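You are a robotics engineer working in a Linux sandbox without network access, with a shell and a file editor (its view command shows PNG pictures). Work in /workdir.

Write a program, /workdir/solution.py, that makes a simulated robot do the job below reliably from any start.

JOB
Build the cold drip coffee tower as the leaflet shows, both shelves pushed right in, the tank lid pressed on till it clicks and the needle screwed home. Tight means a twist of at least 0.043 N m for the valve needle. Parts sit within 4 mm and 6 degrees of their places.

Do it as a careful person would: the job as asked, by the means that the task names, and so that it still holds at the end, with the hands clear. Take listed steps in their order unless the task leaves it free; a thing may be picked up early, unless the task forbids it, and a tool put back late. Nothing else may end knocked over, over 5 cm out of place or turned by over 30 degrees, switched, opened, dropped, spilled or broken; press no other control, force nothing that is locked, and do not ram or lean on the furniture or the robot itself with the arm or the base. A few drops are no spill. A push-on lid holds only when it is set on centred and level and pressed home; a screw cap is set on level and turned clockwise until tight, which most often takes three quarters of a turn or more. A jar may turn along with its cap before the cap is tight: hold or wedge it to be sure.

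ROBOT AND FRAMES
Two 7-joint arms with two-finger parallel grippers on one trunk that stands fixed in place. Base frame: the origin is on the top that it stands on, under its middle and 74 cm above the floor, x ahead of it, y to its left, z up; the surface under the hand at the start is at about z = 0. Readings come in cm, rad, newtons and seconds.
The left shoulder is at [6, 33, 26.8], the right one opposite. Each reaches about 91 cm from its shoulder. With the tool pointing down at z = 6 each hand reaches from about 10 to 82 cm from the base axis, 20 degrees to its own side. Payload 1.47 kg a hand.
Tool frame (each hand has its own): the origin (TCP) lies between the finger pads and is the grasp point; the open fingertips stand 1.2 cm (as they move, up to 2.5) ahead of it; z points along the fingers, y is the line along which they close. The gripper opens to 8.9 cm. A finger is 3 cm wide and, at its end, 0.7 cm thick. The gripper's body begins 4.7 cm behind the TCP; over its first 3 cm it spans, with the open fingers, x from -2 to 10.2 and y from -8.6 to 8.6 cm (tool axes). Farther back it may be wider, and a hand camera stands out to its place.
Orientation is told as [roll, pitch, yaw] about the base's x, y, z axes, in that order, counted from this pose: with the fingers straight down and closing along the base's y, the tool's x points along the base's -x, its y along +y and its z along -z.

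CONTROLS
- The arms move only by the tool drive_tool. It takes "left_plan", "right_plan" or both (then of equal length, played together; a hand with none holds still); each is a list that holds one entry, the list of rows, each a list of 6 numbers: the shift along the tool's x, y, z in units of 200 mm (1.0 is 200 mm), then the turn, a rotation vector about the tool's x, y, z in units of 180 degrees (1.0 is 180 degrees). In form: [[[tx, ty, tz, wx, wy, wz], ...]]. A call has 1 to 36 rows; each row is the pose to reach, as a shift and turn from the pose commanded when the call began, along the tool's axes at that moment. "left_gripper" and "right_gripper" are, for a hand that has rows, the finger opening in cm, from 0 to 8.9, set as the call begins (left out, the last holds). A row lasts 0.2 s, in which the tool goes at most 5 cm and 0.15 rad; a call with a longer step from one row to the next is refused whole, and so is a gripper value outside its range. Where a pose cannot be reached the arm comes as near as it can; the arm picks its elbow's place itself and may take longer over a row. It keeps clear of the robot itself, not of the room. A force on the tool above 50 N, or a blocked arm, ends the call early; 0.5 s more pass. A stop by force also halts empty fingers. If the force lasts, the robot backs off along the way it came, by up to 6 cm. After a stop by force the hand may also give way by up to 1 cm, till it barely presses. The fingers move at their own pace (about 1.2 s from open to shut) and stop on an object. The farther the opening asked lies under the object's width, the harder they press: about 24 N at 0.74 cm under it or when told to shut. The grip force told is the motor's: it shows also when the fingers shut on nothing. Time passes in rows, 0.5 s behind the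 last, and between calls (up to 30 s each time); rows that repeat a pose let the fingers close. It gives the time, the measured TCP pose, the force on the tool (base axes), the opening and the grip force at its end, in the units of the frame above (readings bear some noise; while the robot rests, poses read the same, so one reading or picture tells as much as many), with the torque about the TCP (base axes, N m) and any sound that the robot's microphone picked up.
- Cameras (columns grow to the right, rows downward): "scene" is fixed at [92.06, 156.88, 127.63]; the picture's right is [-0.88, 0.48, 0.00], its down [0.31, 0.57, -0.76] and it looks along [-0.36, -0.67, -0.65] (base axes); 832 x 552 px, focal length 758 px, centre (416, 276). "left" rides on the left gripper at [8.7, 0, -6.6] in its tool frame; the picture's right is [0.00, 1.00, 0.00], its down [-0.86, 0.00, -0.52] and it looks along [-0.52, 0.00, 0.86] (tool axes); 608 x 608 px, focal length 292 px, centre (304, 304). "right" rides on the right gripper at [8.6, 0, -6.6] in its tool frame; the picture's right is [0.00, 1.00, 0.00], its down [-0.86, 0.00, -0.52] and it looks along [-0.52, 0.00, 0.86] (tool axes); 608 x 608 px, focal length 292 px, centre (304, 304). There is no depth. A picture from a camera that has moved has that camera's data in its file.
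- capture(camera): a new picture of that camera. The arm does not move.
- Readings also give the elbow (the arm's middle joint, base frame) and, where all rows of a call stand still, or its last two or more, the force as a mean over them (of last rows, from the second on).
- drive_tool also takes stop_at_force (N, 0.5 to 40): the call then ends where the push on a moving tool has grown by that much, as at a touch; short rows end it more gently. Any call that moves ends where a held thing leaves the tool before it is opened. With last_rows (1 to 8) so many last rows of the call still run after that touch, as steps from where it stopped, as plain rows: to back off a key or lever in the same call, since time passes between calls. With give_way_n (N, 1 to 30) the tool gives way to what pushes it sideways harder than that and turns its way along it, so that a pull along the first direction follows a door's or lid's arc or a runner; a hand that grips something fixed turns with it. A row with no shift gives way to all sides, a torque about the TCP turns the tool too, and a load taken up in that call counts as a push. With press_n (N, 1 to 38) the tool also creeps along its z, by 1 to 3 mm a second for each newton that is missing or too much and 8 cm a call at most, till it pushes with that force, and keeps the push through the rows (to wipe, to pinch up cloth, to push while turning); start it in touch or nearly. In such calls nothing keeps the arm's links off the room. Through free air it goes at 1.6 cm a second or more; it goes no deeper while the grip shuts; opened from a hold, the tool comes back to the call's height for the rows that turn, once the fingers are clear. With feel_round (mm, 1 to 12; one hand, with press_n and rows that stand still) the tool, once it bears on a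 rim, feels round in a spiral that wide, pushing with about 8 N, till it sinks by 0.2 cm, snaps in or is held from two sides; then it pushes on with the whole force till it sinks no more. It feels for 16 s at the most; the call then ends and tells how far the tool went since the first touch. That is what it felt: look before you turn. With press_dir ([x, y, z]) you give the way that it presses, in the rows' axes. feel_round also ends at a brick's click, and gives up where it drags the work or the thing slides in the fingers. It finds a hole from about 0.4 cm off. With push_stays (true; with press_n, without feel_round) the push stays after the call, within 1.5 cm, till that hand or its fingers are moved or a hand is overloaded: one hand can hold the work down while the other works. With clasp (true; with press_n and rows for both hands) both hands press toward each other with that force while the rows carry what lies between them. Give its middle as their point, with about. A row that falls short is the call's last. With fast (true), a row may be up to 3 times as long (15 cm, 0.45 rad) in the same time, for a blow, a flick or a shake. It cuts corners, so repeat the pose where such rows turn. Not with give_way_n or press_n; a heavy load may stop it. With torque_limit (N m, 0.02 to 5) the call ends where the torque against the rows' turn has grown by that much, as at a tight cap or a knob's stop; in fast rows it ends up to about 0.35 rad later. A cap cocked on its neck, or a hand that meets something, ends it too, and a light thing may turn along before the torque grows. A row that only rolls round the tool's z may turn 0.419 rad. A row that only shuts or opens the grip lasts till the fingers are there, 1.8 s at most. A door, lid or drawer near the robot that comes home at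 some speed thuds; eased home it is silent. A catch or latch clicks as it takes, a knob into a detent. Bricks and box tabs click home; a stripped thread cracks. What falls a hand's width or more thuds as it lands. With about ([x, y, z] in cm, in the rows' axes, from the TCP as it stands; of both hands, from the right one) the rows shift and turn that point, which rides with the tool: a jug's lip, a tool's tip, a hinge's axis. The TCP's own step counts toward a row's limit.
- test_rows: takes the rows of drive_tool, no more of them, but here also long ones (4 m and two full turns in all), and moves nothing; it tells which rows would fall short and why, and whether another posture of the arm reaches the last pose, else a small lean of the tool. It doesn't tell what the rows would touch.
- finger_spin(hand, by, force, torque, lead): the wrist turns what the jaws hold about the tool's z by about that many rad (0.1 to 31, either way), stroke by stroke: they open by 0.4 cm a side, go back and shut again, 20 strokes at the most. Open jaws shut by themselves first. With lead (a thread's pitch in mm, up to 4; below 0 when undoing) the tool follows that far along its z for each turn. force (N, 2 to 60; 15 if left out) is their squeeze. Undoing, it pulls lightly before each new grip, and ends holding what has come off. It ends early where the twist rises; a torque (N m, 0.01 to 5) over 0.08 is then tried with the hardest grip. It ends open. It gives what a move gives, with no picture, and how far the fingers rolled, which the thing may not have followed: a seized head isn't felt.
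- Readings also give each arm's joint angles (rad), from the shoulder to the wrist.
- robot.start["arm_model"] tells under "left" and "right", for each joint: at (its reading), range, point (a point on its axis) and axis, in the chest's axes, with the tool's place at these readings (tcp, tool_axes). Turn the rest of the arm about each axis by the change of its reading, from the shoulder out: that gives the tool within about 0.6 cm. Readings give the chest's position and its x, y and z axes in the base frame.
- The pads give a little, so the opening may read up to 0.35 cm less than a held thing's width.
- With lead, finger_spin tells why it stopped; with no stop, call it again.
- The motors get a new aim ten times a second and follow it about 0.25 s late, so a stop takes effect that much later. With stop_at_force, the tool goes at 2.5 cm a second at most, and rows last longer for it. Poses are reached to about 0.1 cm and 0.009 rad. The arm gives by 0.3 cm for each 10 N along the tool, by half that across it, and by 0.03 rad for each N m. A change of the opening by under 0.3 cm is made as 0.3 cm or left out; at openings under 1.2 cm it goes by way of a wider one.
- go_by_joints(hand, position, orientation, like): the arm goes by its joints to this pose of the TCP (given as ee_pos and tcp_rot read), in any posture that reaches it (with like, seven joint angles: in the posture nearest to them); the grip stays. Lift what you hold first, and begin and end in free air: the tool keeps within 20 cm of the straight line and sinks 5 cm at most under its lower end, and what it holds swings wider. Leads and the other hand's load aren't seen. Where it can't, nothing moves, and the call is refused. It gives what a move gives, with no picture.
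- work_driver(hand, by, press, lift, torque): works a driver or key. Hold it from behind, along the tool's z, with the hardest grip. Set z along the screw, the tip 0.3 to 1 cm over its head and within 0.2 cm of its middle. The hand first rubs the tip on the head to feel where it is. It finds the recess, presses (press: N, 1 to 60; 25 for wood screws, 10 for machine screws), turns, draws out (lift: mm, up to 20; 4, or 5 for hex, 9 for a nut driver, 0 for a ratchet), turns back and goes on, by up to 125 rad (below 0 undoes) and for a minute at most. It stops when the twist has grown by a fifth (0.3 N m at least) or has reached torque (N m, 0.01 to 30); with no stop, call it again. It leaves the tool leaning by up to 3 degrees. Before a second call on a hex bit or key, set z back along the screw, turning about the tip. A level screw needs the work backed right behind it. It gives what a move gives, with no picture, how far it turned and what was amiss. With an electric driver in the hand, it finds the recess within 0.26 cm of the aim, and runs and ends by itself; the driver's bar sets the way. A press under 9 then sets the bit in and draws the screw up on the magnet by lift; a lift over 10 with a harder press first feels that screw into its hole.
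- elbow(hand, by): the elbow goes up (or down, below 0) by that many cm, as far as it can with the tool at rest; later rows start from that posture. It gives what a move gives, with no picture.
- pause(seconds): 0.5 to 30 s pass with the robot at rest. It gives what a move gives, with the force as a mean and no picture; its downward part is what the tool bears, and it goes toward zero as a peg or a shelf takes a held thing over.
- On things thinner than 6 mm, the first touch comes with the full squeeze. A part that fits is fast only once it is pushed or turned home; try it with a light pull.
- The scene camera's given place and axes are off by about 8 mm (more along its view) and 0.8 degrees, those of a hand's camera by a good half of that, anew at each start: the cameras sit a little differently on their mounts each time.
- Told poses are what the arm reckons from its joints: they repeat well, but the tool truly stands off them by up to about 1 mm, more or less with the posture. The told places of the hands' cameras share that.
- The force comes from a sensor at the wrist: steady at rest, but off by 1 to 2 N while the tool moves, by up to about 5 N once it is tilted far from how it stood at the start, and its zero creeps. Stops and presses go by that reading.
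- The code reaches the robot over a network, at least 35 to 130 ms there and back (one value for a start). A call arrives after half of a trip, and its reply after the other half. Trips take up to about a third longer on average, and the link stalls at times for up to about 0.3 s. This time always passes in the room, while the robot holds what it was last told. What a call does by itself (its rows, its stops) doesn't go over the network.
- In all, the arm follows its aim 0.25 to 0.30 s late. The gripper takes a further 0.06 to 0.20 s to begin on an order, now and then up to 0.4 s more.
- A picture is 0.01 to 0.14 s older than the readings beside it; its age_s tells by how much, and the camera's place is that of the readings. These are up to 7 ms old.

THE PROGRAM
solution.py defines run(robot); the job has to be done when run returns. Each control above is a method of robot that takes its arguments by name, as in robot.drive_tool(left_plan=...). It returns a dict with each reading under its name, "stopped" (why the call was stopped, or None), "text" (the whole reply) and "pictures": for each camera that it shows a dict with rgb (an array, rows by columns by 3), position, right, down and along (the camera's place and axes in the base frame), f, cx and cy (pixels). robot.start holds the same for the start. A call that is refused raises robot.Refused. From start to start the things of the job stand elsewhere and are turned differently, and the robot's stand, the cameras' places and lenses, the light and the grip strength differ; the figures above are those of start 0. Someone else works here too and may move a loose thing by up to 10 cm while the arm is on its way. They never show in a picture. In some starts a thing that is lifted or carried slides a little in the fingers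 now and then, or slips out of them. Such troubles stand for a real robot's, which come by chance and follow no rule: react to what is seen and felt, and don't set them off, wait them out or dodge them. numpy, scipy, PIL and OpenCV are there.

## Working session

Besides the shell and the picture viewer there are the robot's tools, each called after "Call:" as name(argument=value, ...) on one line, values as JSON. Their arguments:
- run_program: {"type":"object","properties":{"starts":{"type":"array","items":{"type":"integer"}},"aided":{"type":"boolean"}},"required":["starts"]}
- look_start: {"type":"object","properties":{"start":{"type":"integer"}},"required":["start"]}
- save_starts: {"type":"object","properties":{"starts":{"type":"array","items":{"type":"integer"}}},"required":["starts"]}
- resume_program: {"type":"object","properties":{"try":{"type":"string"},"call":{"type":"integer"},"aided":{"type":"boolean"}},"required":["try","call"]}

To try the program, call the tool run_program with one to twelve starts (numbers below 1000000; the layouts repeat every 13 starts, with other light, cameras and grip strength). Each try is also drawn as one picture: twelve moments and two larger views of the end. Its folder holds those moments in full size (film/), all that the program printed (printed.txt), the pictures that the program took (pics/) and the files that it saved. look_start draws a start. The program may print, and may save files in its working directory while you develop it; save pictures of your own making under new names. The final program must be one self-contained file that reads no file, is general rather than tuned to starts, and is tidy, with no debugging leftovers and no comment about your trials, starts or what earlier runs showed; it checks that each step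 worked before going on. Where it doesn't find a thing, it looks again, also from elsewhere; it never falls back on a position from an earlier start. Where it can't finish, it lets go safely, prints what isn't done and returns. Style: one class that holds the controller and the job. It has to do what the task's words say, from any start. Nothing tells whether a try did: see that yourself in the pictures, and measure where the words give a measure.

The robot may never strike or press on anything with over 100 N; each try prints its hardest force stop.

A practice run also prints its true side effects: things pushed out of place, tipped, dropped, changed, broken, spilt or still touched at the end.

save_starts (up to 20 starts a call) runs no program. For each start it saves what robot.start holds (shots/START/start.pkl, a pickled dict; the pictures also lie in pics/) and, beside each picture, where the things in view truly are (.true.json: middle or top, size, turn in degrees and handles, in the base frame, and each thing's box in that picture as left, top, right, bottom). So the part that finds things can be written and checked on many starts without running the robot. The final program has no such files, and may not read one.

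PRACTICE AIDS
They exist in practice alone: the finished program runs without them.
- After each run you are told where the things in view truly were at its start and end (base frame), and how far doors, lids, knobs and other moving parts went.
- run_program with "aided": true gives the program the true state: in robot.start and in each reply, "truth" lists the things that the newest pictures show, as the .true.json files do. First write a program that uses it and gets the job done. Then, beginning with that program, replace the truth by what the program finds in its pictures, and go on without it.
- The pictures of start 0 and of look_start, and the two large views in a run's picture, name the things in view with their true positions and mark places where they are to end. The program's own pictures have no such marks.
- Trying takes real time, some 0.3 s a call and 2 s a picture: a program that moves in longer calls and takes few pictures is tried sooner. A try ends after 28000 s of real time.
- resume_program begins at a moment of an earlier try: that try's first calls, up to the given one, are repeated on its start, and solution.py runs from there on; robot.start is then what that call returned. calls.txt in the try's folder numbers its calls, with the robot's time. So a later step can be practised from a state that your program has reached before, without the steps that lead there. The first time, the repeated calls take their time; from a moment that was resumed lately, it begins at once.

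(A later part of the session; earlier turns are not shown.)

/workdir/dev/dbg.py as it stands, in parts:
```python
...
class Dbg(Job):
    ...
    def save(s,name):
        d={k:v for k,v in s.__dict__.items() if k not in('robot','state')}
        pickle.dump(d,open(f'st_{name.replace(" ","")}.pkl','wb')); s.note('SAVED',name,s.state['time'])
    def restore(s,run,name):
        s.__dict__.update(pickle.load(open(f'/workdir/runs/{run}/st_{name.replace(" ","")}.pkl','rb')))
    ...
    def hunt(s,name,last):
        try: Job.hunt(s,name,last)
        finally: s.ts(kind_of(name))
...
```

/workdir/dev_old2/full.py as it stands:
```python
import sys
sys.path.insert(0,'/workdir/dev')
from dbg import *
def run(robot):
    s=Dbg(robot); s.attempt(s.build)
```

View /workdir/runs/065_start154/film.png

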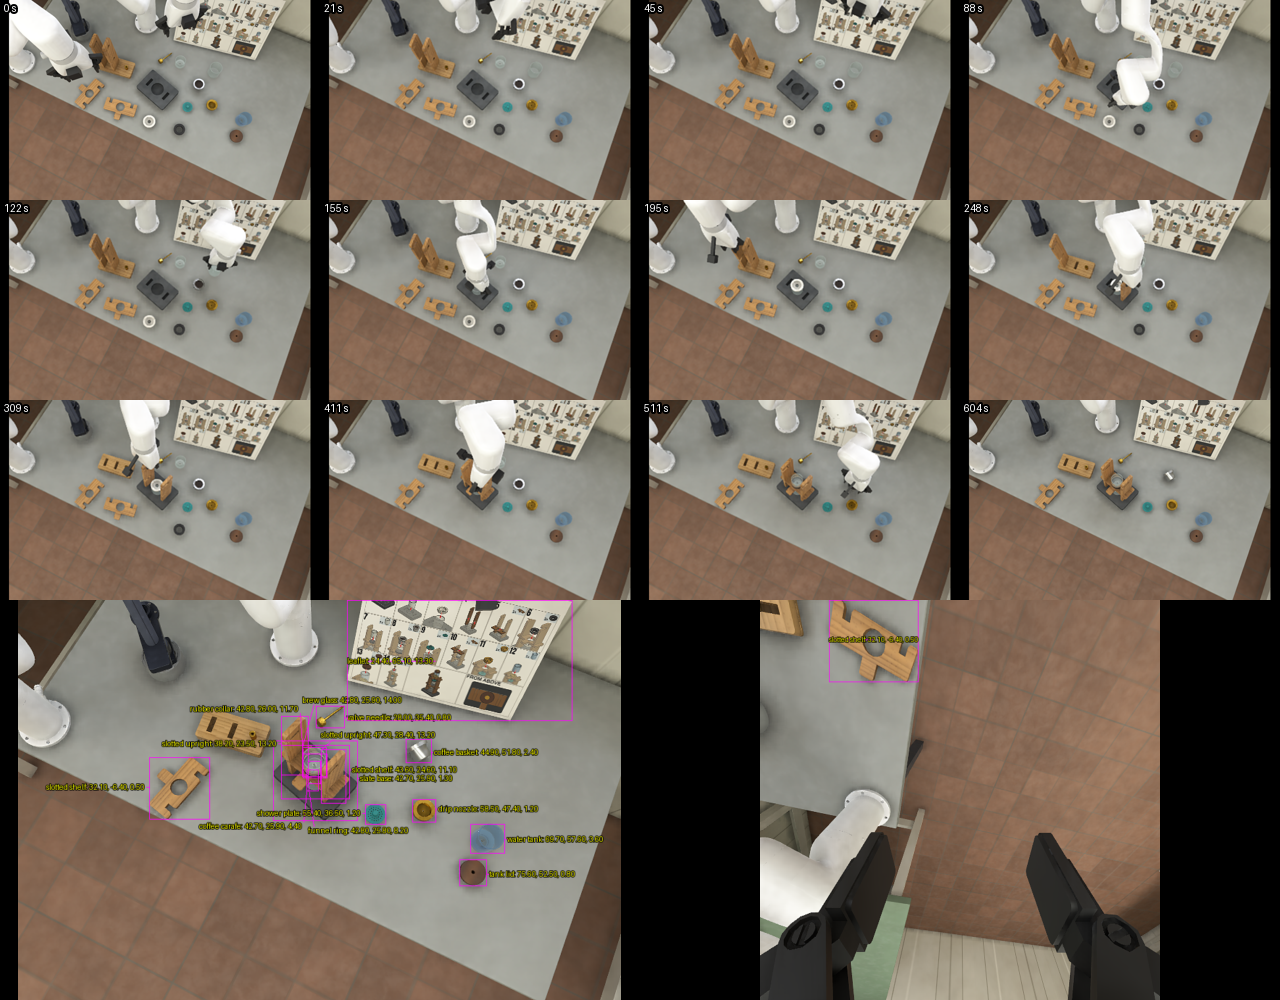

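```bash
cd /workdir; cat dev/dbg.py dev/full.py; sed -n 255,317p runs/065_start154/calls.txt | tr '\n' ';'
```

```text
import resource,pickle,time,os,glob,traceback
import job
from job import *
np.set_printoptions(precision=2,suppress=True,linewidth=200)
def fmt(a):
    if isinstance(a,np.ndarray) and a.shape==(4,4): return f"[{a[0,3]:.2f} {a[1,3]:.2f} {a[2,3]:.2f} y{np.degrees(yaw_of(a)):.1f} t{np.degrees(np.arccos(min(1,abs(a[2,2])))):.1f}]"
    if isinstance(a,(float,np.floating)): return f"{a:.2f}"
    return str(a)
class Dbg(Job):
    ncall=0; loud=False
    def __init__(s,robot):
        Job.__init__(s,robot); job.print=s.say
    def note(s,*a):
        t=' '.join([f"#{s.ncall}",*map(fmt,a)])
        open('log.txt','a').write(t+'\n')
        if s.loud: print(t)
    def say(s,*a):
        s.note(*a)
        if not s.loud: print(' '.join([f"#{s.ncall}",*map(fmt,a)])[:170])
    def call(s,control,**a):
        before=s.reading('joint angles'); n=s.state.get('time')
        try: o=Job.call(s,control,**a)
        except (RuntimeError,s.robot.Refused) as e:
            s.ncall+=isinstance(e,RuntimeError); (s.note if 'no way' in str(e) else s.say)('CALL',control,str(e)[:150]); s.note('   from',before,'to',np.array(a.get('like',0))); raise
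        s.ncall+=1
        if control=='go_by_joints':
            q=s.reading('joint angles'); d=np.abs(s.arm_balls(q)[1]-s.arm_balls(np.array(a['like']))[1]).max()
            if o['stopped'] or d>5: s.say('GO off by',d,'from',before,'plan',np.array(a['like']),'got',q,o['stopped'])
        if control=='capture' and a['camera']=='scene': pickle.dump(o['pictures']['scene'],open('scene.pkl','wb'))
        elif control=='capture':
            h=a['camera']; pic=dict(o['pictures'][h]); pic.update(truth=o.get('truth'),tool=s.measured(h),opening=float(s.reading('opening',h)),hand=h,q=s.reading('joint angles',h),things=dict(s.things),held=s.held,hold=s.hold,mount=s.mounts[h])
            pic['rgb']=cv2.imencode('.png',np.ascontiguousarray(pic['rgb']))[1]
            pickle.dump(pic,open(f'v{s.ncall:03d}.pkl','wb'))
        x=s.extra()
        if any(w in x for w in('leant','heard: th','heard: cr','passed its limit','above','blocked','left the','short by')): s.say('!!',control,x)
        return o
    def extra(s):
        x=[l[:160] for l in s.state['text'].split('\n') if not l.startswith(('time','left_','right_','chest','left joints','right joints','hardest'))]
        return ' / '.join(x).replace('the force on the tool changed by as much as was asked; the commanded pose now lies on the row','FORCE')
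    def sh(s,tag=''):
        h=s.hand; o=s.state
        s.say(f"{tag} p{o[h+'_ee_pos']} e{s.measured()[:3,3]-s.aim[:3,3]} F{o[h+'_ft_force']} T{o[h+'_torque']} w{o[h+'_opening']} g{o[h+'_gripper_force']} {s.extra()}")
    def ts(s,*ks):
        tr=s.state.get('truth') or []
        if tr: s.note('   TRUE',' | '.join(f"{t['name'].split()[-1]} {t['centre'][:2]} z{t['foot_top_z']} y{t['yaw']} t{t['tilt']}" for t in tr if t['name'].split()[-1] in ks))
    def check_hold(s,view):
        s.ts(kind_of(s.held)); Job.check_hold(s,view); s.note('   belief',s.measured()@s.hold)
    def check_seat(s,name):
        try: Job.check_seat(s,name)
        finally: s.ts(kind_of(name))
    def save(s,name):
        d={k:v for k,v in s.__dict__.items() if k not in('robot','state')}
        pickle.dump(d,open(f'st_{name.replace(" ","")}.pkl','wb')); s.note('SAVED',name,s.state['time'])
    def restore(s,run,name):
        s.__dict__.update(pickle.load(open(f'/workdir/runs/{run}/st_{name.replace(" ","")}.pkl','rb')))
    def lose(s):
        s.say('LOST',s.held,s.measured()@s.hold); Job.lose(s)
    def hunt(s,name,last):
        try: Job.hunt(s,name,last)
        finally: s.ts(kind_of(name))
    def build(s):
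        try: Job.build(s)
        except (RuntimeError,s.robot.Refused): raise
        except Exception: s.note(traceback.format_exc()); print('BUG'); raise
    def assemble(s,name): s.save(name); Job.assemble(s,name)
    def shelf_is_in(s,name,play):
        r=Job.shelf_is_in(s,name,play); s.ts('shelf','tank','base','needle'); return r
    def screw_needle(s): s.save('screw'); Job.screw_needle(s)
    def rest(s,name):
        for n in ORDER[ORDER.index(name):]:
            s.sounds=''; s.assemble(n)
            if n=='lid': s.persist('lid',s.press_lid)
        s.persist('needle',s.screw_needle); s.persist('shelves',s.push_shelves); s.park()
    def attempt(s,f,*a):
        t=time.process_time()
        try: f(*a); s.say('DONE',f'cpu {time.process_time()-t:.0f} MB {resource.getrusage(0).ru_maxrss/1024:.0f}')
        except RuntimeError as e: s.say('GAVE UP',e,[x.name for x in traceback.extract_tb(e.__traceback__)[1:]])
import sys
sys.path.insert(0,'/workdir/dev')
from dbg import *
def run(robot):
    s=Dbg(robot); s.attempt(s.work)
255 398.6 s drive_tool;256 399.4 s drive_tool;257 402.5 s drive_tool;258 403.7 s drive_tool;259 406.1 s drive_tool;260 407.4 s drive_tool;261 407.4 s capture;262 408.8 s drive_tool;263 411.0 s go_by_joints;264 412.3 s go_by_joints;265 413.7 s go_by_joints;266 413.8 s capture;267 415.2 s drive_tool;268 417.8 s drive_tool;269 417.8 s capture;270 420.4 s drive_tool;271 422.4 s drive_tool;272 423.8 s drive_tool;273 426.5 s go_by_joints;274 427.7 s go_by_joints;275 428.8 s go_by_joints;276 428.9 s capture;277 430.7 s drive_tool;278 432.3 s drive_tool;279 434.3 s drive_tool;280 435.5 s drive_tool;281 436.7 s drive_tool;282 437.5 s drive_tool;283 440.0 s drive_tool;284 441.0 s drive_tool;285 441.8 s drive_tool;286 447.2 s drive_tool;287 448.4 s drive_tool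;288 450.9 s drive_tool;289 452.1 s drive_tool;290 452.1 s capture;291 453.7 s drive_tool;292 456.6 s go_by_joints;293 458.3 s go_by_joints;294 458.3 s capture;295 459.7 s drive_tool;296 462.3 s drive_tool;297 462.4 s capture;298 464.4 s drive_tool;299 465.6 s drive_tool;300 467.0 s go_by_joints;301 468.3 s go_by_joints;302 468.3 s capture;303 471.4 s go_by_joints;304 473.1 s go_by_joints;305 473.1 s capture;306 479.1 s drive_tool;307 480.5 s go_by_joints;308 480.6 s capture;309 481.9 s drive_tool;310 484.5 s drive_tool;311 484.6 s capture;312 487.1 s drive_tool;313 489.1 s drive_tool;314 490.7 s drive_tool;315 492.7 s drive_tool;316 494.3 s go_by_joints;317 494.4 s capture;
```

```bash
cd /workdir; sed -n '/^class Core/,$p' dev/core.py
```

```text
class Core:
    def __init__(self, robot):
        self.robot = robot
        self.state = dict(robot.start)
        self.rng = np.random.default_rng(0)
        self.chains = {hand: self.read_chain(hand) for hand in HANDS}
        self.aims = {hand: self.measured(hand) for hand in HANDS}
        self.hand = "left"
        self.things = {}
        self.astray = {}
        self.held = self.hold = None
        self.load = np.zeros((0, 4))
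        self.room = self.leeway = None
        self.shunned = []
        self.sounds = ""

    # ---- readings ----

    def call(self, control, **arguments):
        reply = getattr(self.robot, control)(**arguments)
        self.state.update(reply)
        self.sounds += str(reply.get("heard") or "")
        if reply.get("stopped"):
            self.aims[self.hand] = self.measured()
            if self.held and "left the tool" in reply["stopped"]:
                self.lose()
        return reply

    def lose(self):
        """Notes that the held thing is gone, and where to look for it."""
        self.astray[self.held] = self.measured() @ self.hold
        self.held, self.load = None, np.zeros((0, 4))
        raise RuntimeError("it slipped out of the fingers")

    def reading(self, name, hand=None):
        return np.array(self.state[f"{hand or self.hand}_{name}"], float)

    def measured(self, hand=None):
        turn = Rotation.from_euler("xyz", self.reading("tcp_rot", hand)).as_matrix()
        return frame(self.reading("ee_pos", hand), turn @ TOOL_DOWN)

    @property
    def aim(self):
        return self.aims[self.hand]

    # ---- kinematics ----

    def read_chain(self, hand):
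        model = self.state["arm_model"][hand]
        chest = frame(self.state["chest position"], np.transpose(self.state["chest axes"]))
        axes = unit(model["axis"]) @ chest[:3, :3].T
        tool = frame(model["tcp"], Rotation.from_matrix(np.transpose(model["tool_axes"])).as_matrix())
        low, high = np.clip(np.transpose(model["range"]), *JOINT_BOUNDS)
        return dict(at=np.array(model["at"]), low=low, high=high, axes=axes, tool=chest @ tool,
                    points=apply(chest, model["point"]), side=np.sign(axes[0, 2]),
                    cross=np.cross(np.eye(3), axes[:, None]))

    def forward(self, q, hand=None):
        """Tool poses, joint points and joint axes for an array of postures."""
        chain = self.chains[hand or self.hand]
        change = (np.atleast_2d(q) - chain["at"])[..., None, None]
        cross = chain["cross"]
        turns = np.eye(3) + np.sin(change) * cross + (1 - np.cos(change)) * (cross @ cross)
        pose = np.tile(np.eye(4), (len(turns), 1, 1))
        points, axes = np.zeros((2, len(turns), 7, 3))
        for j in range(7):
            points[:, j] = pose[:, :3, :3] @ chain["points"][j] + pose[:, :3, 3]
            axes[:, j] = pose[:, :3, :3] @ chain["axes"][j]
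            pose[:, :3, :3] = pose[:, :3, :3] @ turns[:, j]
            pose[:, :3, 3] = points[:, j] - pose[:, :3, :3] @ chain["points"][j]
        return pose @ chain["tool"], points, axes

    def inverse(self, goals, q, rounds):
        """Moves each posture by least joint motion to its goal; tells which got there."""
        chain = self.chains[self.hand]
        q = np.array(q, float)
        for _ in range(rounds):
            poses, points, axes = self.forward(q)
            turn = Rotation.from_matrix(goals[:, :3, :3] @ poses[:, :3, :3].transpose(0, 2, 1))
            error = np.c_[(goals[:, :3, 3] - poses[:, :3, 3]) / 25, turn.as_rotvec()]
            levers = np.cross(axes, poses[:, None, :3, 3] - points) / 25
            jacobian = np.concatenate([levers, axes], axis=2)
            normal = jacobian.transpose(0, 2, 1) @ jacobian + 1e-3 * np.eye(6)
            step = (jacobian @ np.linalg.solve(normal, error[..., None]))[..., 0]
            q += step / np.maximum(1, np.abs(step).max(axis=1, keepdims=True) / 0.4)
            q[:, 4::2] = (q[:, 4::2] + np.pi) % (2 * np.pi) - np.pi
            q[:, :4] = np.clip(q[:, :4], chain["low"][:4], chain["high"][:4])
        inside = np.all((q > chain["low"] + 0.07) & (q < chain["high"] - 0.07), axis=1)
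        return q, inside & (np.linalg.norm(error, axis=1) < 4e-3)

    def arm_balls(self, q, hand=None):
        """Tool poses, and spheres over the arm: seven up to the upper arm, the elbow, the rest."""
        poses, p, a = self.forward(q, hand)
        side = self.chains[hand or self.hand]["side"]
        shoulder, upper, elbow, wrist = p[:, 0], p[:, 2] - p[:, 0], p[:, 3], p[:, 4]
        fore, back = -side * a[:, 4], -poses[:, :3, 2]
        balls = [(shoulder - 22 * UP, 5.8), (shoulder - 15 * UP, 5.2), (shoulder - 8 * UP, 5.2),
                 (shoulder, 5.4), (shoulder + 7.5 * side * a[:, 1], 5.4),
                 (shoulder + 0.27 * upper + 6 * side * a[:, 1], 5.4),
                 (shoulder + 0.5 * upper + side * a[:, 1], 5.4), (shoulder + 0.75 * upper, 5.2),
                 (elbow, 5.4), (elbow - 6.5 * side * a[:, 3], 5.4),
                 (wrist + 28 * fore - 4 * side * a[:, 3], 5.4), (wrist + 21 * fore, 5.0),
                 (wrist + 14 * fore, 5.0), (wrist + 7 * fore - 4 * side * a[:, 5], 4.5),
                 (wrist - 5 * side * a[:, 5], 4.8), (wrist + side * a[:, 5], 4.6),
                 (poses[:, :3, 3] + 24.5 * back, 5.0), (poses[:, :3, 3] + 18.5 * back, 4.2)]
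        return poses, np.stack([np.c_[c, np.full(len(c), r)] for c, r in balls], axis=1)

    # ---- keeping clear ----

    def obstacles(self, without=()):
        return [s for name, pose in self.things.items() if name not in without
                for s in self.solids_of(name, pose)]

    def carried_balls(self, poses, opening):
        local = np.vstack([hand_balls(opening), self.load])
        centres = local[:, :3] @ poses[:, :3, :3].transpose(0, 2, 1) + poses[:, None, :3, 3]
        return np.concatenate([centres, np.broadcast_to(local[:, 3:], centres.shape[:2] + (1,))], axis=2)

    def hand_gap(self, poses, opening, near=()):
        """Gap between the hand with its load and all things but those that it works on."""
        balls = self.carried_balls(poses, opening)
        return (distance_to(self.obstacles(near), balls[..., :3]) - balls[..., 3]).min(axis=1)

    def arm_gap(self, q, opening):
        """Gap between the arm and the things, the table, the walls and the rest of the robot."""
        other = HANDS[self.hand == "left"]
        other_pose, other_arm = self.arm_balls(self.reading("joint angles", other), other)
        other_hand = hand_balls(FULL_OPEN)
        fixed = np.vstack([MAST, other_arm[0], np.c_[apply(other_pose[0], other_hand[:, :3]), other_hand[:, 3]]])
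        poses, arm = self.arm_balls(q)
        outer = np.concatenate([arm[:, 12:], self.carried_balls(poses, opening)], axis=1)
        links = arm[:, 6:]
        gaps = [(distance_to(self.obstacles(), arm[:, 4:, :3]) - arm[:, 4:, 3]).min(axis=1) - 0.5,
                (links[..., 2] - links[..., 3]).min(axis=1) - 1,
                ball_gap(links, fixed) - 1, ball_gap(outer, fixed) - 1, ball_gap(outer, arm[:, :8]) - 1.4]
        gaps += [20 * np.abs(q - posture).max(axis=1) - 3 for posture in self.shunned]
        gaps += [(leeway - balls[..., :2] @ self.room[:, :2].T - self.room[:, 2]).min(axis=(1, 2))
                 for balls, leeway in ((arm[:, 7:12], 2), (outer, self.leeway))]
        return np.min(gaps, axis=0)

    def mark_room(self, oriented=True):
        """The walls are not measured, so the elbows keep to the hull of places that are surely free.

        The hand may go farther out ahead and, once the leaflet has been seen from close by, on all sides but its back.
        """
        spots = [chain["points"][0] + 11 * heading(a) for chain in self.chains.values() for a in TURNS]
        spots += [s[:3] + corner * s[12:15] @ s[3:12].reshape(3, 3).T
                  for s in self.obstacles([] if oriented else ["leaflet"])
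                  for corner in np.array([(1, 1, 0), (1, -1, 0), (-1, 1, 0), (-1, -1, 0)])]
        spots += [self.robot.start[f"{hand}_ee_pos"] for hand in HANDS] + [(36, 38, 0), (36, -38, 0)]
        spots = np.array(spots)[:, :2]
        sides = ConvexHull(spots).equations
        backs = [heading(yaw_of(self.things["leaflet"]) + np.pi / 2 + skew)[:2]
                 for skew in (-0.2, 0, 0.2) if oriented and "leaflet" in self.things]
        self.room = np.vstack([sides, *[(*back, -max(spots @ back)) for back in backs]])
        self.leeway = np.r_[np.where(oriented | (sides[:, 0] > 0.1), 11, 4.5), np.full(len(backs), 4.5)]

    def choose(self, routes, opening, near=(), costs=0.0, least=0.3):
        """Picks the best of some routes of tool poses; gives its index and first posture."""
        routes = np.array(routes)
        gaps = self.hand_gap(routes.reshape(-1, 4, 4), opening, near).reshape(routes.shape[:2]).min(axis=1)
        costs = costs + np.maximum(0, 2.5 - gaps) ** 2
        order = [i for i in np.argsort(costs) if gaps[i] > least]
        if not order:
            raise OutOfReach("there is no room for the hand")
        index, q = np.zeros(0, int), np.zeros((0, 7))
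        for attempt in range(7):
            fresh = self.rng.choice(order[:12 * (attempt + 1)], 300 - len(index))
            index, q = np.r_[index, fresh], np.r_[q, self.guesses(routes[fresh, 0])]
            q, cost = self.postures(routes[index], q, opening)
            cost += costs[index]
            ranked = np.argsort(cost)
            best = ranked[0]
            if cost[best] < (2.5, 4, 6, 12, 12, 12, 50)[attempt] + costs[order[0]]:
                return index[best], q[best]
            kept = np.tile(ranked[:15], 10)
            index, q = index[kept], q[kept] + 0.3 * self.rng.normal(size=(150, 7)) * (np.arange(150) >= 15)[:, None]
        raise OutOfReach("no free posture reaches there")

    def guesses(self, poses):
        """Random postures, some with the wrist turned over, from which to seek these poses."""
        chain = self.chains[self.hand]
        toward = poses[:, :2, 3] - chain["points"][0, :2]
        spread = self.rng.choice([0.15, 0.5, 1.0], (len(poses), 1)) * [1, 0.5, 1.2, 0.3, 1.4, 0.5, 0]
        q = [0, 0.1, 0, 1.8, 0, 1.2, 0] + spread * self.rng.normal(size=(len(poses), 7))
        q[:, 0] += chain["side"] * np.arctan2(toward[:, 1], toward[:, 0])
        q[1::4, 4:6] = self.rng.uniform((-3, -1), (3, 0), (len(q[1::4]), 2))
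        q[::10] = self.reading("joint angles")
        return q

    def postures(self, routes, guesses, opening):
        """The posture near each guess at which its route begins, and the cost of going on from there."""
        chain, now = self.chains[self.hand], self.reading("joint angles")
        first, good = self.inverse(routes[:, 0], guesses, 30)
        q, cost = first.copy(), np.where(good, 0.0, 1e4)
        for poses in routes.transpose(1, 0, 2, 3):
            alive = np.flatnonzero(cost < 1e4)
            if not len(alive):
                break
            moved, good = self.inverse(poses[alive], q[alive], 6)
            good &= np.abs(moved - q[alive]).max(axis=1) < 1.0
            gap = self.arm_gap(moved, opening)
            slack = np.minimum(moved - chain["low"], chain["high"] - moved).min(axis=1)
            strain = (0.4 * np.maximum(0, 3.5 - gap) ** 2 + 100 * (gap < 0.8) + 8 * np.maximum(0, 0.4 - slack)
                      + 4 * np.maximum(0, 1.0 - moved[:, 3]) + 0.5 * np.abs(moved[:, [2, 4]]).sum(axis=1)
                      + 4 * np.maximum(0, 0.35 - np.abs(moved[:, 5])) + 4 * (moved[:, 5] < 0))
            cost[alive] = np.where(good, np.maximum(cost[alive], strain), 1e4)
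            q[alive] = moved
        turned_over = first[:, 5] * now[5] < 0
        return first, cost + 0.15 * np.abs(first - now).sum(axis=1) + (8 if self.held else 2) * turned_over

    def gaps_along(self, a, b):
        """Tool poses and gaps along the straight way between two postures."""
        q = np.linspace(a, b, int(np.abs(b - a).max() / 0.04) + 2)
        opening = float(self.reading("opening"))
        poses = self.forward(q)[0]
        balls = self.carried_balls(poses, opening)
        return q, poses, np.min([self.arm_gap(q, opening) + 1, self.hand_gap(poses, opening),
                                 (balls[..., 2] - balls[..., 3]).min(axis=1) - 5.5], axis=0)

    def find_way(self, start, goal, sway):
        """Postures with free straight ways between them, on which the tool tilts by `sway` at most."""
        ends = [min(2.5, gap - 0.2 * abs(gap)) for gap in (self.gaps_along(q, q)[2][0] for q in (start, goal))]
        ups = self.forward([start, goal])[0][:, 2, :3]
        sway += np.arccos(min(1, ups[0] @ ups[1])) / 2

        def reach(a, b):
            """How far the straight way from a to b is free."""
            q, poses, gaps = self.gaps_along(a, b)
            need = np.min([np.full(len(q), 2.5)] + [end + 5 * np.abs(q - at).max(axis=1)
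                                                   for end, at in zip(ends, (start, goal))], axis=0)
            free = (gaps >= np.where(need > 0, need, need - 1)) & ((poses[:, 2, :3] @ ups.T).max(axis=1) > np.cos(sway))
            return b if free.all() else q[max(0, free.argmin() - 2)]

        def grow(tree, target):
            way = min(tree, key=lambda w: np.abs(w[-1] - target).sum())
            new = reach(way[-1], target)
            if np.abs(new - way[-1]).max() > 0.1 or new is target:
                tree.append(way + [new])
                return tree[-1]
            return None

        if reach(start, goal) is goal:
            return [start, goal]
        trees, spread = ([[start]], [[goal]]), np.linspace(0.15, 1.1, 1200)[:, None]
        targets = start + (goal - start) * np.clip(self.rng.uniform(-0.3, 1.3, (len(spread), 1)), 0, 1)
        poses = self.forward(targets)[0]
        level = Rotation.from_rotvec(np.cross(poses[:, :3, :3] @ unit(ups.sum(axis=0)), UP))
        poses[::2, :3, :3] = (level.as_matrix() @ poses[:, :3, :3])[::2]
        poses[:, :3, 3] += spread * (self.rng.normal(size=(len(spread), 3)) * [16, 16, 10] + 10 * UP)
        targets, good = self.inverse(poses, targets + 0.6 * spread * self.rng.normal(size=targets.shape), 12)
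        for attempt, target in enumerate(q for q in targets[good] if self.arm_gap(q[None], FULL_OPEN)[0] > 1.5):
            mine = grow(trees[attempt % 2], target)
            theirs = mine and grow(trees[1 - attempt % 2], mine[-1])
            if theirs and theirs[-1] is mine[-1]:
                way = theirs + mine[-2::-1] if attempt % 2 else mine + theirs[-2::-1]
                short = [0]
                while short[-1] < len(way) - 1:
                    short.append(next(j for j in range(len(way) - 1, short[-1], -1)
                                      if j == short[-1] + 1 or reach(way[short[-1]], way[j]) is way[j]))
                return [way[j] for j in short]
        return None

    # ---- moving ----

    def travel(self, way):
        """Goes through postures in short legs, on which the robot takes no ways of its own; tells whether it could."""
        for a, b in zip(way, way[1:]):
            stride = np.array([1, 1, 1, 1, 1, 1, 1.6]) * (0.7 if min(a[5], b[5]) > 0.5 else 0.35)
            for q in np.linspace(a, b, int(np.abs((b - a) / stride).max()) + 2)[1:]:
                if not self.take_posture(q):
                    self.shunned.append(q)
                    return False
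                planned, reached = self.arm_balls([q, self.reading("joint angles")])[1]
                if np.abs(reached - planned).max() > 5:
                    return False
        return True

    def take_posture(self, q):
        """Goes to a posture by the joints; tells whether the robot found a way."""
        pose = self.forward(q)[0][0]
        angles = Rotation.from_matrix(pose[:3, :3] @ TOOL_DOWN).as_euler("xyz")
        try:
            reply = self.call("go_by_joints", hand=self.hand, position=pose[:3, 3].tolist(),
                              orientation=angles.tolist(), like=q.tolist())
        except self.robot.Refused:
            return False
        if reply["stopped"]:
            raise RuntimeError(f"the arm was stopped on its way: {reply['stopped']}")
        self.aims[self.hand] = pose
        return True

    def go(self, routes, opening, near=(), costs=0.0, least=0.3):
        """Goes round all known things to the first pose of the best route; gives that route's index."""
        costs, self.shunned = costs + np.zeros(len(routes)), []
        for sway in (0.3, 0.5, 1.9, 1.9, 1.9):
            index, posture = self.choose(routes, opening, near, costs, least)
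            now = self.reading("joint angles")
            way = self.find_way(now, posture, 1.9 if now[5] * posture[5] < 0 else sway + 0.6 * (not self.held))
            if way and self.travel(way):
                return index
            costs[index] += 3
        raise OutOfReach("no free way leads there")

    def line(self, goal, step=3.0, opening=None, hold=0, **limits):
        """Drives the tool straight to a pose; tells whether one of the limits stopped it on the way."""
        while True:
            start = self.aim
            change = np.linalg.inv(start) @ goal
            shift, turn = change[:3, 3], Rotation.from_matrix(change[:3, :3]).as_rotvec()
            count = int(max(np.linalg.norm(shift) / step, np.linalg.norm(turn) / min(0.12, step / 10))) + 1
            parts = np.minimum(np.arange(1, min(count + hold, 36) + 1) / count, 1)
            rows = np.outer(parts, np.r_[shift / 20, turn / np.pi])
            arguments = {f"{self.hand}_plan": [rows.tolist()], **limits}
            if opening is not None:
                arguments[f"{self.hand}_gripper"] = float(opening)
            reply = self.call("drive_tool", **arguments)
            stopped, done = reply["stopped"] or "", parts[-1]
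            if "left the tool" in stopped:
                continue
            if "short by" in reply["text"] or stopped and not limits:
                self.aims[self.hand] = self.measured()
                raise (RuntimeError if stopped else OutOfReach)(f"the tool fell short of its pose {stopped}")
            if stopped:
                if "on the row's line" not in stopped or not shift.any():
                    return True
                done = (np.linalg.inv(start) @ self.measured())[:3, 3] @ shift / (shift @ shift)
            self.aims[self.hand] = start @ frame(shift * done, Rotation.from_rotvec(turn * done).as_matrix())
            if stopped or done == 1:
                return bool(stopped)

    def grip(self, opening):
        self.line(self.aim, opening=opening)
        return float(self.reading("opening"))
```

```bash
cd /workdir; cp dev/full.py solution.py
```

```text
(no output)
```

Call:
run_program(starts=[154], aided=true)

```text
start 154: the program ran to its end; ended at 1100 s after 653 calls; force stops 0; side effects: none; picture: runs/066_start154/film.png
truly, at the start (base frame, cm): slate base middle [42.7, 25.9, 1.3], turned 28.0 degrees; slotted upright middle [21.1, 6.5, 12.8], turned 53.0 degrees; slotted shelf middle [46.0, 5.6, 0.5], turned 55.0 degrees; slotted upright middle [24.5, 10.9, 12.8], turned 53.0 degrees; slotted shelf middle [32.1, -6.4, 0.5], turned -58.0 degrees; coffee carafe middle [43.5, 54.7, 3.6], turned -103.0 degrees; funnel ring middle [55.9, 17.2, 0.9], turned 85.0 degrees; rubber collar middle [64.1, 29.1, 0.9], turned -46.0 degrees; brew glass middle [34.0, 40.6, 3.1], turned -136.0 degrees; coffee basket middle [47.4, 45.0, 2.0], turned 146.0 degrees; shower plate middle [55.4, 36.5, 1.2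], turned 31.0 degrees; drip nozzle middle [58.5, 47.4, 1.2], turned -81.0 degrees; water tank middle [69.7, 57.6, 3.6], turned -50.0 degrees; tank lid middle [75.6, 52.5, 0.8], turned 133.0 degrees; valve needle middle [28.0, 35.4, 0.8], turned 77.0 degrees; parts block middle [24.5, 10.9, 2.3], turned 53.0 degrees
truly, at the end (base frame, cm): slate base middle [42.7, 25.9, 1.3], turned 28.0 degrees; slotted upright middle [38.2, 23.5, 13.2], turned 28.0 degrees; slotted shelf middle [43.5, 24.6, 11.1], turned 28.0 degrees; slotted upright middle [47.3, 28.4, 13.2], turned 28.0 degrees; slotted shelf middle [43.6, 24.6, 22.7], turned 28.0 degrees; coffee carafe middle [42.8, 25.9, 4.4], turned -135.0 degrees; funnel ring middle [42.8, 25.8, 8.2], turned 84.0 degrees; rubber collar middle [42.8, 26.0, 11.7], turned -136.0 degrees; brew glass middle [42.9, 26.1, 14.0], turned -168.0 degrees; coffee basket middle [42.9, 26.1, 16.1], turned 114.0 degrees; shower plate middle [42.9, 26.1, 18.7], turned -119.0 degrees; drip nozzle middle [42.8, 26.0, 23.2], turned 157.0 degrees; water tank middle [42.9, 26.1, 26.8], turned 104.0 degrees; tank lid middle [42.9, 26.1, 30.6], turned -104.0 degrees; valve needle middle [42.9, 26.1, 28.7], turned -129.0 degrees; leaflet middle [24.4, 65.1, 13.3], turned 55.0 degrees
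#456 needle: it does not go in
#486 needle: it does not go in
#651 The tower is built.
#653 DONE cpu 102 MB 357
```

```bash
cd /workdir; cat dev/fake.py; cat dev/fallen.py; cat dev/slip.py; ls runs/066_start154 | grep st_
```

```text
"""Kinematic stand-in for the robot, with perfect perception."""
import pickle,time,copy,types
import job
from job import *
np.set_printoptions(precision=2,suppress=True,linewidth=200)
LAY=pickle.load(open('/workdir/dev/layouts.pkl','rb'))
LAY[2]['leaflet']=standing((8.5,65.6,0),np.radians(84))@AT_REST['leaflet']
for L in LAY.values() if isinstance(LAY,dict) else LAY: L['leaflet']=standing(L['leaflet'][:3,3]*[1,1,0],yaw_of(L['leaflet']))@frame((0,-2.12,0))@AT_REST['leaflet']; L['lower shelf']=L.pop('first shelf'); L['upper shelf']=L.pop('second shelf')
class Robot:
    class Refused(Exception): pass
    def __init__(r,st):
        r.start=pickle.load(open(f'/workdir/shots/{st}/start.pkl','rb')); r.k=Core(r); r.log=[]; r.w={h:8.9 for h in HANDS}; r.width=None; r.dist=0
        r.q={h:np.array(r.start[h+'_joint angles']) for h in HANDS}; r.T={h:r.k.measured(h) for h in HANDS}
        for h in HANDS:
            lo,hi=np.transpose(r.start['arm_model'][h]['range']); r.k.chains[h].update(low=lo-.1,high=hi+.1)
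    def reply(r,text='',stopped=None):
        o=dict(text=text,stopped=stopped,heard='snap')
        for h in HANDS:
            T=r.T[h]; o.update({h+'_ee_pos':T[:3,3].copy(),h+'_tcp_rot':Rotation.from_matrix(T[:3,:3]@TOOL_DOWN).as_euler('xyz'),h+'_joint angles':r.q[h].copy(),h+'_opening':r.w[h],h+'_ft_force':np.zeros(3),h+'_torque':np.array([0,0,.1*(r.w[h]<3)]),h+'_gripper_force':9})
        return o
    def go_by_joints(r,hand,position,orientation,like):
        r.dist+=np.abs(like-r.q[hand]).max(); r.log+=[(hand,q) for q in np.linspace(r.q[hand],like,8)]
        r.q[hand]=np.array(like); r.T[hand]=frame(position,Rotation.from_euler('xyz',orientation).as_matrix()@TOOL_DOWN); return r.reply()
    def drive_tool(r,**a):
        for h in HANDS:
            if h+'_plan' not in a: continue
            T0=r.T[h]; r.k.hand=h
            if h+'_gripper' in a: r.w[h]=max(a[h+'_gripper'],r.width or 0) if a[h+'_gripper']<r.w[h] else a[h+'_gripper']
            for row in np.array(a[h+'_plan'][0]):
                G=T0@frame(row[:3]*20,Rotation.from_rotvec(row[3:]*np.pi).as_matrix())
                q,ok=r.k.inverse(G[None],r.q[h][None],6)
                if not ok[0] or np.abs(q[0]-r.q[h]).max()>1.5: return r.reply('short by')
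                r.q[h]=q[0]; r.T[h]=G; r.log.append((h,q[0]))
        return r.reply()
def fake(cls):
    class Fake(cls):
        def __init__(s,st,true=None):
            cls.__init__(s,Robot(st)); s.true=copy.deepcopy(true or LAY[st%13]); s.looks=[]
        def grip(s,w):
            s.robot.width=None if w>s.robot.w[s.hand] else job.GRIPS[kind_of(s.now)][0] if w==0 and s.picking else None
            return cls.grip(s,w)
        picking=False
        def grasp(s,name,*a,**k):
            s.now=name; s.picking=True
            try:
                g=cls.grasp(s,name,*a,**k)
                if name=='base' or (g[2,2]>-.99 and name in SEATS and name!='needle'): print('   grasp',name,g[:3,3],g[2,0].round(2))
                return g
            finally: s.picking=False
        def drag_base(s,spot): s.now='drag'; print('   drag',s.things['base'][:2,3],spot[:2],s.reach_to(spot).round()); cls.drag_base(s,spot); s.true['base']=s.things['base']
        def set_down(s,*b): print('   set down',s.held,s.hand); cls.set_down(s,*b)
        def travel(s,way):
            if way[0][5]*way[-1][5]<0: s.odd=s.odd+[s.now.replace(' ','')[:7]+'*'*bool(s.held)+'+-'[int(way[-1][5]<0)]]
            return cls.travel(s,way)
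        odd=[]
        def view_point(s,*a):
            n,s.now=s.now,''; v=cls.view_point(s,*a); s.now=n; s.nov+=not v; return v
        nov=0
        def choose(s,routes,opening,near=(),costs=0.,least=.3):
            try: return cls.choose(s,routes,opening,near,costs,least)
            except RuntimeError:
                if s.now!='':
                    R=np.array(routes); g=s.hand_gap(R.reshape(-1,4,4),opening,near).reshape(R.shape[:2]); i=g.min(1).argmax()
                    sh=s.chains[s.hand]['points'][0]; out=[]
                    for P in R[i]:
                        q,c=s.postures(np.tile(P,(200,1,1,1)),s.guesses(np.tile(P,(200,1,1))),opening); out.append(f"r{np.linalg.norm(P[:2,3]-sh[:2]):.0f}z{P[2,3]:.0f}:{c.min():.1f}({(c<50).sum()})")
                    print('   FAIL',s.now,s.held,'handgap',g[i],*out)
                raise
        def screw_needle(s): s.now='needle'; s.picking=True; cls.screw_needle(s); s.picking=False
        seen=()
        def shelf_is_in(s,name,play): s.now='push'; cls.shelf_is_in(s,name,play); r=name in s.seen; s.seen=s.seen+(name,); return r
        def choose_front(s): s.now='front'; cls.choose_front(s)
        def look(s,c=None): s.looks.append((s.hand,s.measured())); return dict(hand=s.hand,tool=s.measured())
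        def search(s,views,name,near=None,fall=0): return (0.,None) if fall else (1.,s.true[name] if name in s.true else s.things[name])
        def fit(s,views,name,pose,*a,**k): return pose,s.mounts[s.hand],1.
    return Fake
import sys; sys.path.insert(0,'/workdir/dev')
from surv import *
PAL=np.array([(128,128,128),(180,255,255),(255,255,255),(255,120,200),(60,70,100),(0,0,0),(0,0,0),(0,200,170),(60,120,255),(255,200,0),(150,70,40),(200,150,90),(255,0,255),(0,90,0)],np.uint8)
def cases():
    for d in sorted(glob.glob('/workdir/runs/045*')):
        run=os.path.basename(d); vs=sorted(int(f[-7:-4]) for f in glob.glob(d+'/v*.pkl'))
        for m in re.finditer(r'#(\d+) DROP ([a-z ]+) h(\d+)',open(d+'/log.txt').read()):
            n=int(m.group(1)); yield run,m.group(2),[c for c in vs if n-7<c<=n]
def truth(ps,name):
    ts=[t for p in ps for t in p['truth'] if t['name'].split()[-1]==kind_of(name) and not (name in UPRIGHTS and abs(t['centre'][2]-12.8)<.15)]
    return ts[-1] if ts else None
if __name__=='__main__':
    ims=[]; seen={}
    for run,name,calls in cases():
        ps=[load(run,c) for c in calls]; t=truth(ps,name)
        if not t or not t['tilt'] or name=='needle' or seen.get(name,0)>=(4 if name=='basket' else 2): continue
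        s,v=setup(ps[-1]); x,y=s.project(v,np.array(t['centre'])).astype(int); h=70 if name in UPRIGHTS else 40
        if not(h<x<608-h and h<y<540): continue
        seen[name]=seen.get(name,0)+1; print(run[-2:],name,t['tilt'],end=' | ')
        ims.append(cv2.resize(np.hstack([ps[-1]['rgb'][y-h:y+h,x-h:x+h],PAL[v['labels'][y-h:y+h,x-h:x+h]]]),(360,180),interpolation=cv2.INTER_CUBIC))
    sheet(ims,4)
import sys
sys.path.insert(0,'/workdir/dev')
from dbg import *
class Slip(Dbg):
    def plan(s,n):
        s.r=np.random.default_rng(int(abs(s.state['left_joint angles'][0]+s.state['right_joint angles'][1])*1e4)+int(s.state['pictures']['scene']['rgb'].sum()%1000))
        s.slips={str(k):str(s.r.choice(['lift','carry'])) for k in s.r.choice(ORDER,n,replace=False)}; s.say('SLIPS',s.slips)
    def fall(s):
        name=s.held; del s.slips[name]; s.say('INJECT',name,s.measured()@s.hold); s.held=None
        s.line(shifted(s.aim,UP*.5+.5*heading(s.r.uniform(0,6.3))),opening=min(8.9,s.width+2.5),hold=3); s.held=name; s.lose()
    def back_out(s):
        if s.held and s.slips.get(s.held)=='lift' and s.ways_out:
            s.line(shifted(s.aim,UP*s.r.uniform(0,5))); s.fall()
        Dbg.back_out(s)
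    def travel(s,way):
        if s.held and s.slips.get(s.held)=='carry':
            Dbg.travel(s,[way[0],way[0]+(way[1]-way[0])*s.r.uniform(.1,.7)]); s.fall()
        return Dbg.travel(s,way)
def run(robot):
    s=Slip(robot); s.plan(2); s.attempt(s.work)
st_basket.pkl
st_carafe.pkl
st_collar.pkl
st_firstupright.pkl
st_glass.pkl
st_lid.pkl
st_lowershelf.pkl
st_needle.pkl
st_nozzle.pkl
st_plate.pkl
st_ring.pkl
st_screw.pkl
st_secondupright.pkl
st_tank.pkl
st_uppershelf.pkl
```

```bash
cd /workdir; cat > solution.py <<'E'
import sys
sys.path.insert(0,'/workdir/dev')
from dbg import *
def run(robot):
    s=Dbg(robot); s.loud=True
    aims=dict(s.aims); s.restore('066_start154','basket'); s.aims=aims; s.ncall=376
    last=s.things.pop('basket'); s.astray['basket']=last
    s.hunt('basket',last); s.save('fallen'); pickle.dump(s.state['truth'],open('truth.pkl','wb'))
    print(s.things['basket'])
E
```

```text
(no output)
```

Call:
resume_program(try="runs/065_start154", call=376, aided=true)

```text
start 154: the program ran to its end; ended at 635 s after 14 calls; force stops 0; side effects: none; picture: runs/067_start154/film.png
truly, at the start (base frame, cm): slate base middle [42.7, 25.9, 1.3], turned 28.0 degrees; slotted upright middle [21.1, 6.5, 12.8], turned 53.0 degrees; slotted shelf middle [46.0, 5.6, 0.5], turned 55.0 degrees; slotted upright middle [24.5, 10.9, 12.8], turned 53.0 degrees; slotted shelf middle [32.1, -6.4, 0.5], turned -58.0 degrees; coffee carafe middle [43.5, 54.7, 3.6], turned -103.0 degrees; funnel ring middle [55.9, 17.2, 0.9], turned 85.0 degrees; rubber collar middle [64.1, 29.1, 0.9], turned -46.0 degrees; brew glass middle [34.0, 40.6, 3.1], turned -136.0 degrees; coffee basket middle [47.4, 45.0, 2.0], turned 146.0 degrees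; shower plate middle [55.4, 36.5, 1.2], turned 31.0 degrees; drip nozzle middle [58.5, 47.4, 1.2], turned -81.0 degrees; water tank middle [69.7, 57.6, 3.6], turned -50.0 degrees; tank lid middle [75.6, 52.5, 0.8], turned 133.0 degrees; valve needle middle [28.0, 35.4, 0.8], turned 77.0 degrees; parts block middle [24.5, 10.9, 2.3], turned 53.0 degrees
truly, at the end (base frame, cm): slate base middle [42.7, 25.9, 1.3], turned 28.0 degrees; slotted upright middle [38.2, 23.5, 13.2], turned 28.0 degrees; slotted shelf middle [43.6, 24.6, 11.1], turned 28.0 degrees; slotted upright middle [47.3, 28.4, 13.2], turned 28.0 degrees; slotted shelf middle [32.1, -6.4, 0.5], turned -58.0 degrees; coffee carafe middle [42.7, 25.9, 4.4], turned -135.0 degrees; funnel ring middle [42.8, 25.8, 8.2], turned 84.0 degrees; rubber collar middle [42.8, 26.0, 11.7], turned -133.0 degrees; brew glass middle [42.8, 25.9, 14.0], turned -168.0 degrees; coffee basket middle [44.9, 51.8, 2.4], turned 112.0 degrees; shower plate middle [55.4, 36.5, 1.2], turned 31.0 degrees; drip nozzle middle [58.5, 47.4, 1.2], turned -81.0 degrees; water tank middle [69.7, 57.6, 3.6], turned -50.0 degrees; tank lid middle [75.6, 52.5, 0.8], turned 133.0 degrees; valve needle middle [28.0, 35.4, 0.8], turned 77.0 degrees; leaflet middle [24.4, 65.1, 13.3], turned 55.0 degrees
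#379 recognise basket 0.36 0.33 0.32
#379 recognise basket 0.35 0.24 0.18
#382 recognise basket 0.24 0.35 0.39
#385 recognise basket 0.03 0.28 0.28
#387 recognise basket 0.19 0.34 0.34
#390 recognise basket 0.03 0.30 0.26
#390 hunted basket [-3.75 47.64 0.00 y0.0 t0.0]
#390    TRUE basket [44.9, 51.8] z[-1.7, 6.5] y112.0 t78
#390 SAVED fallen 634.60
[[ 1.    0.    0.   -3.75]
 [ 0.    1.    0.   47.64]
 [ 0.    0.    1.    0.  ]
 [ 0.    0.    0.    1.  ]]
```

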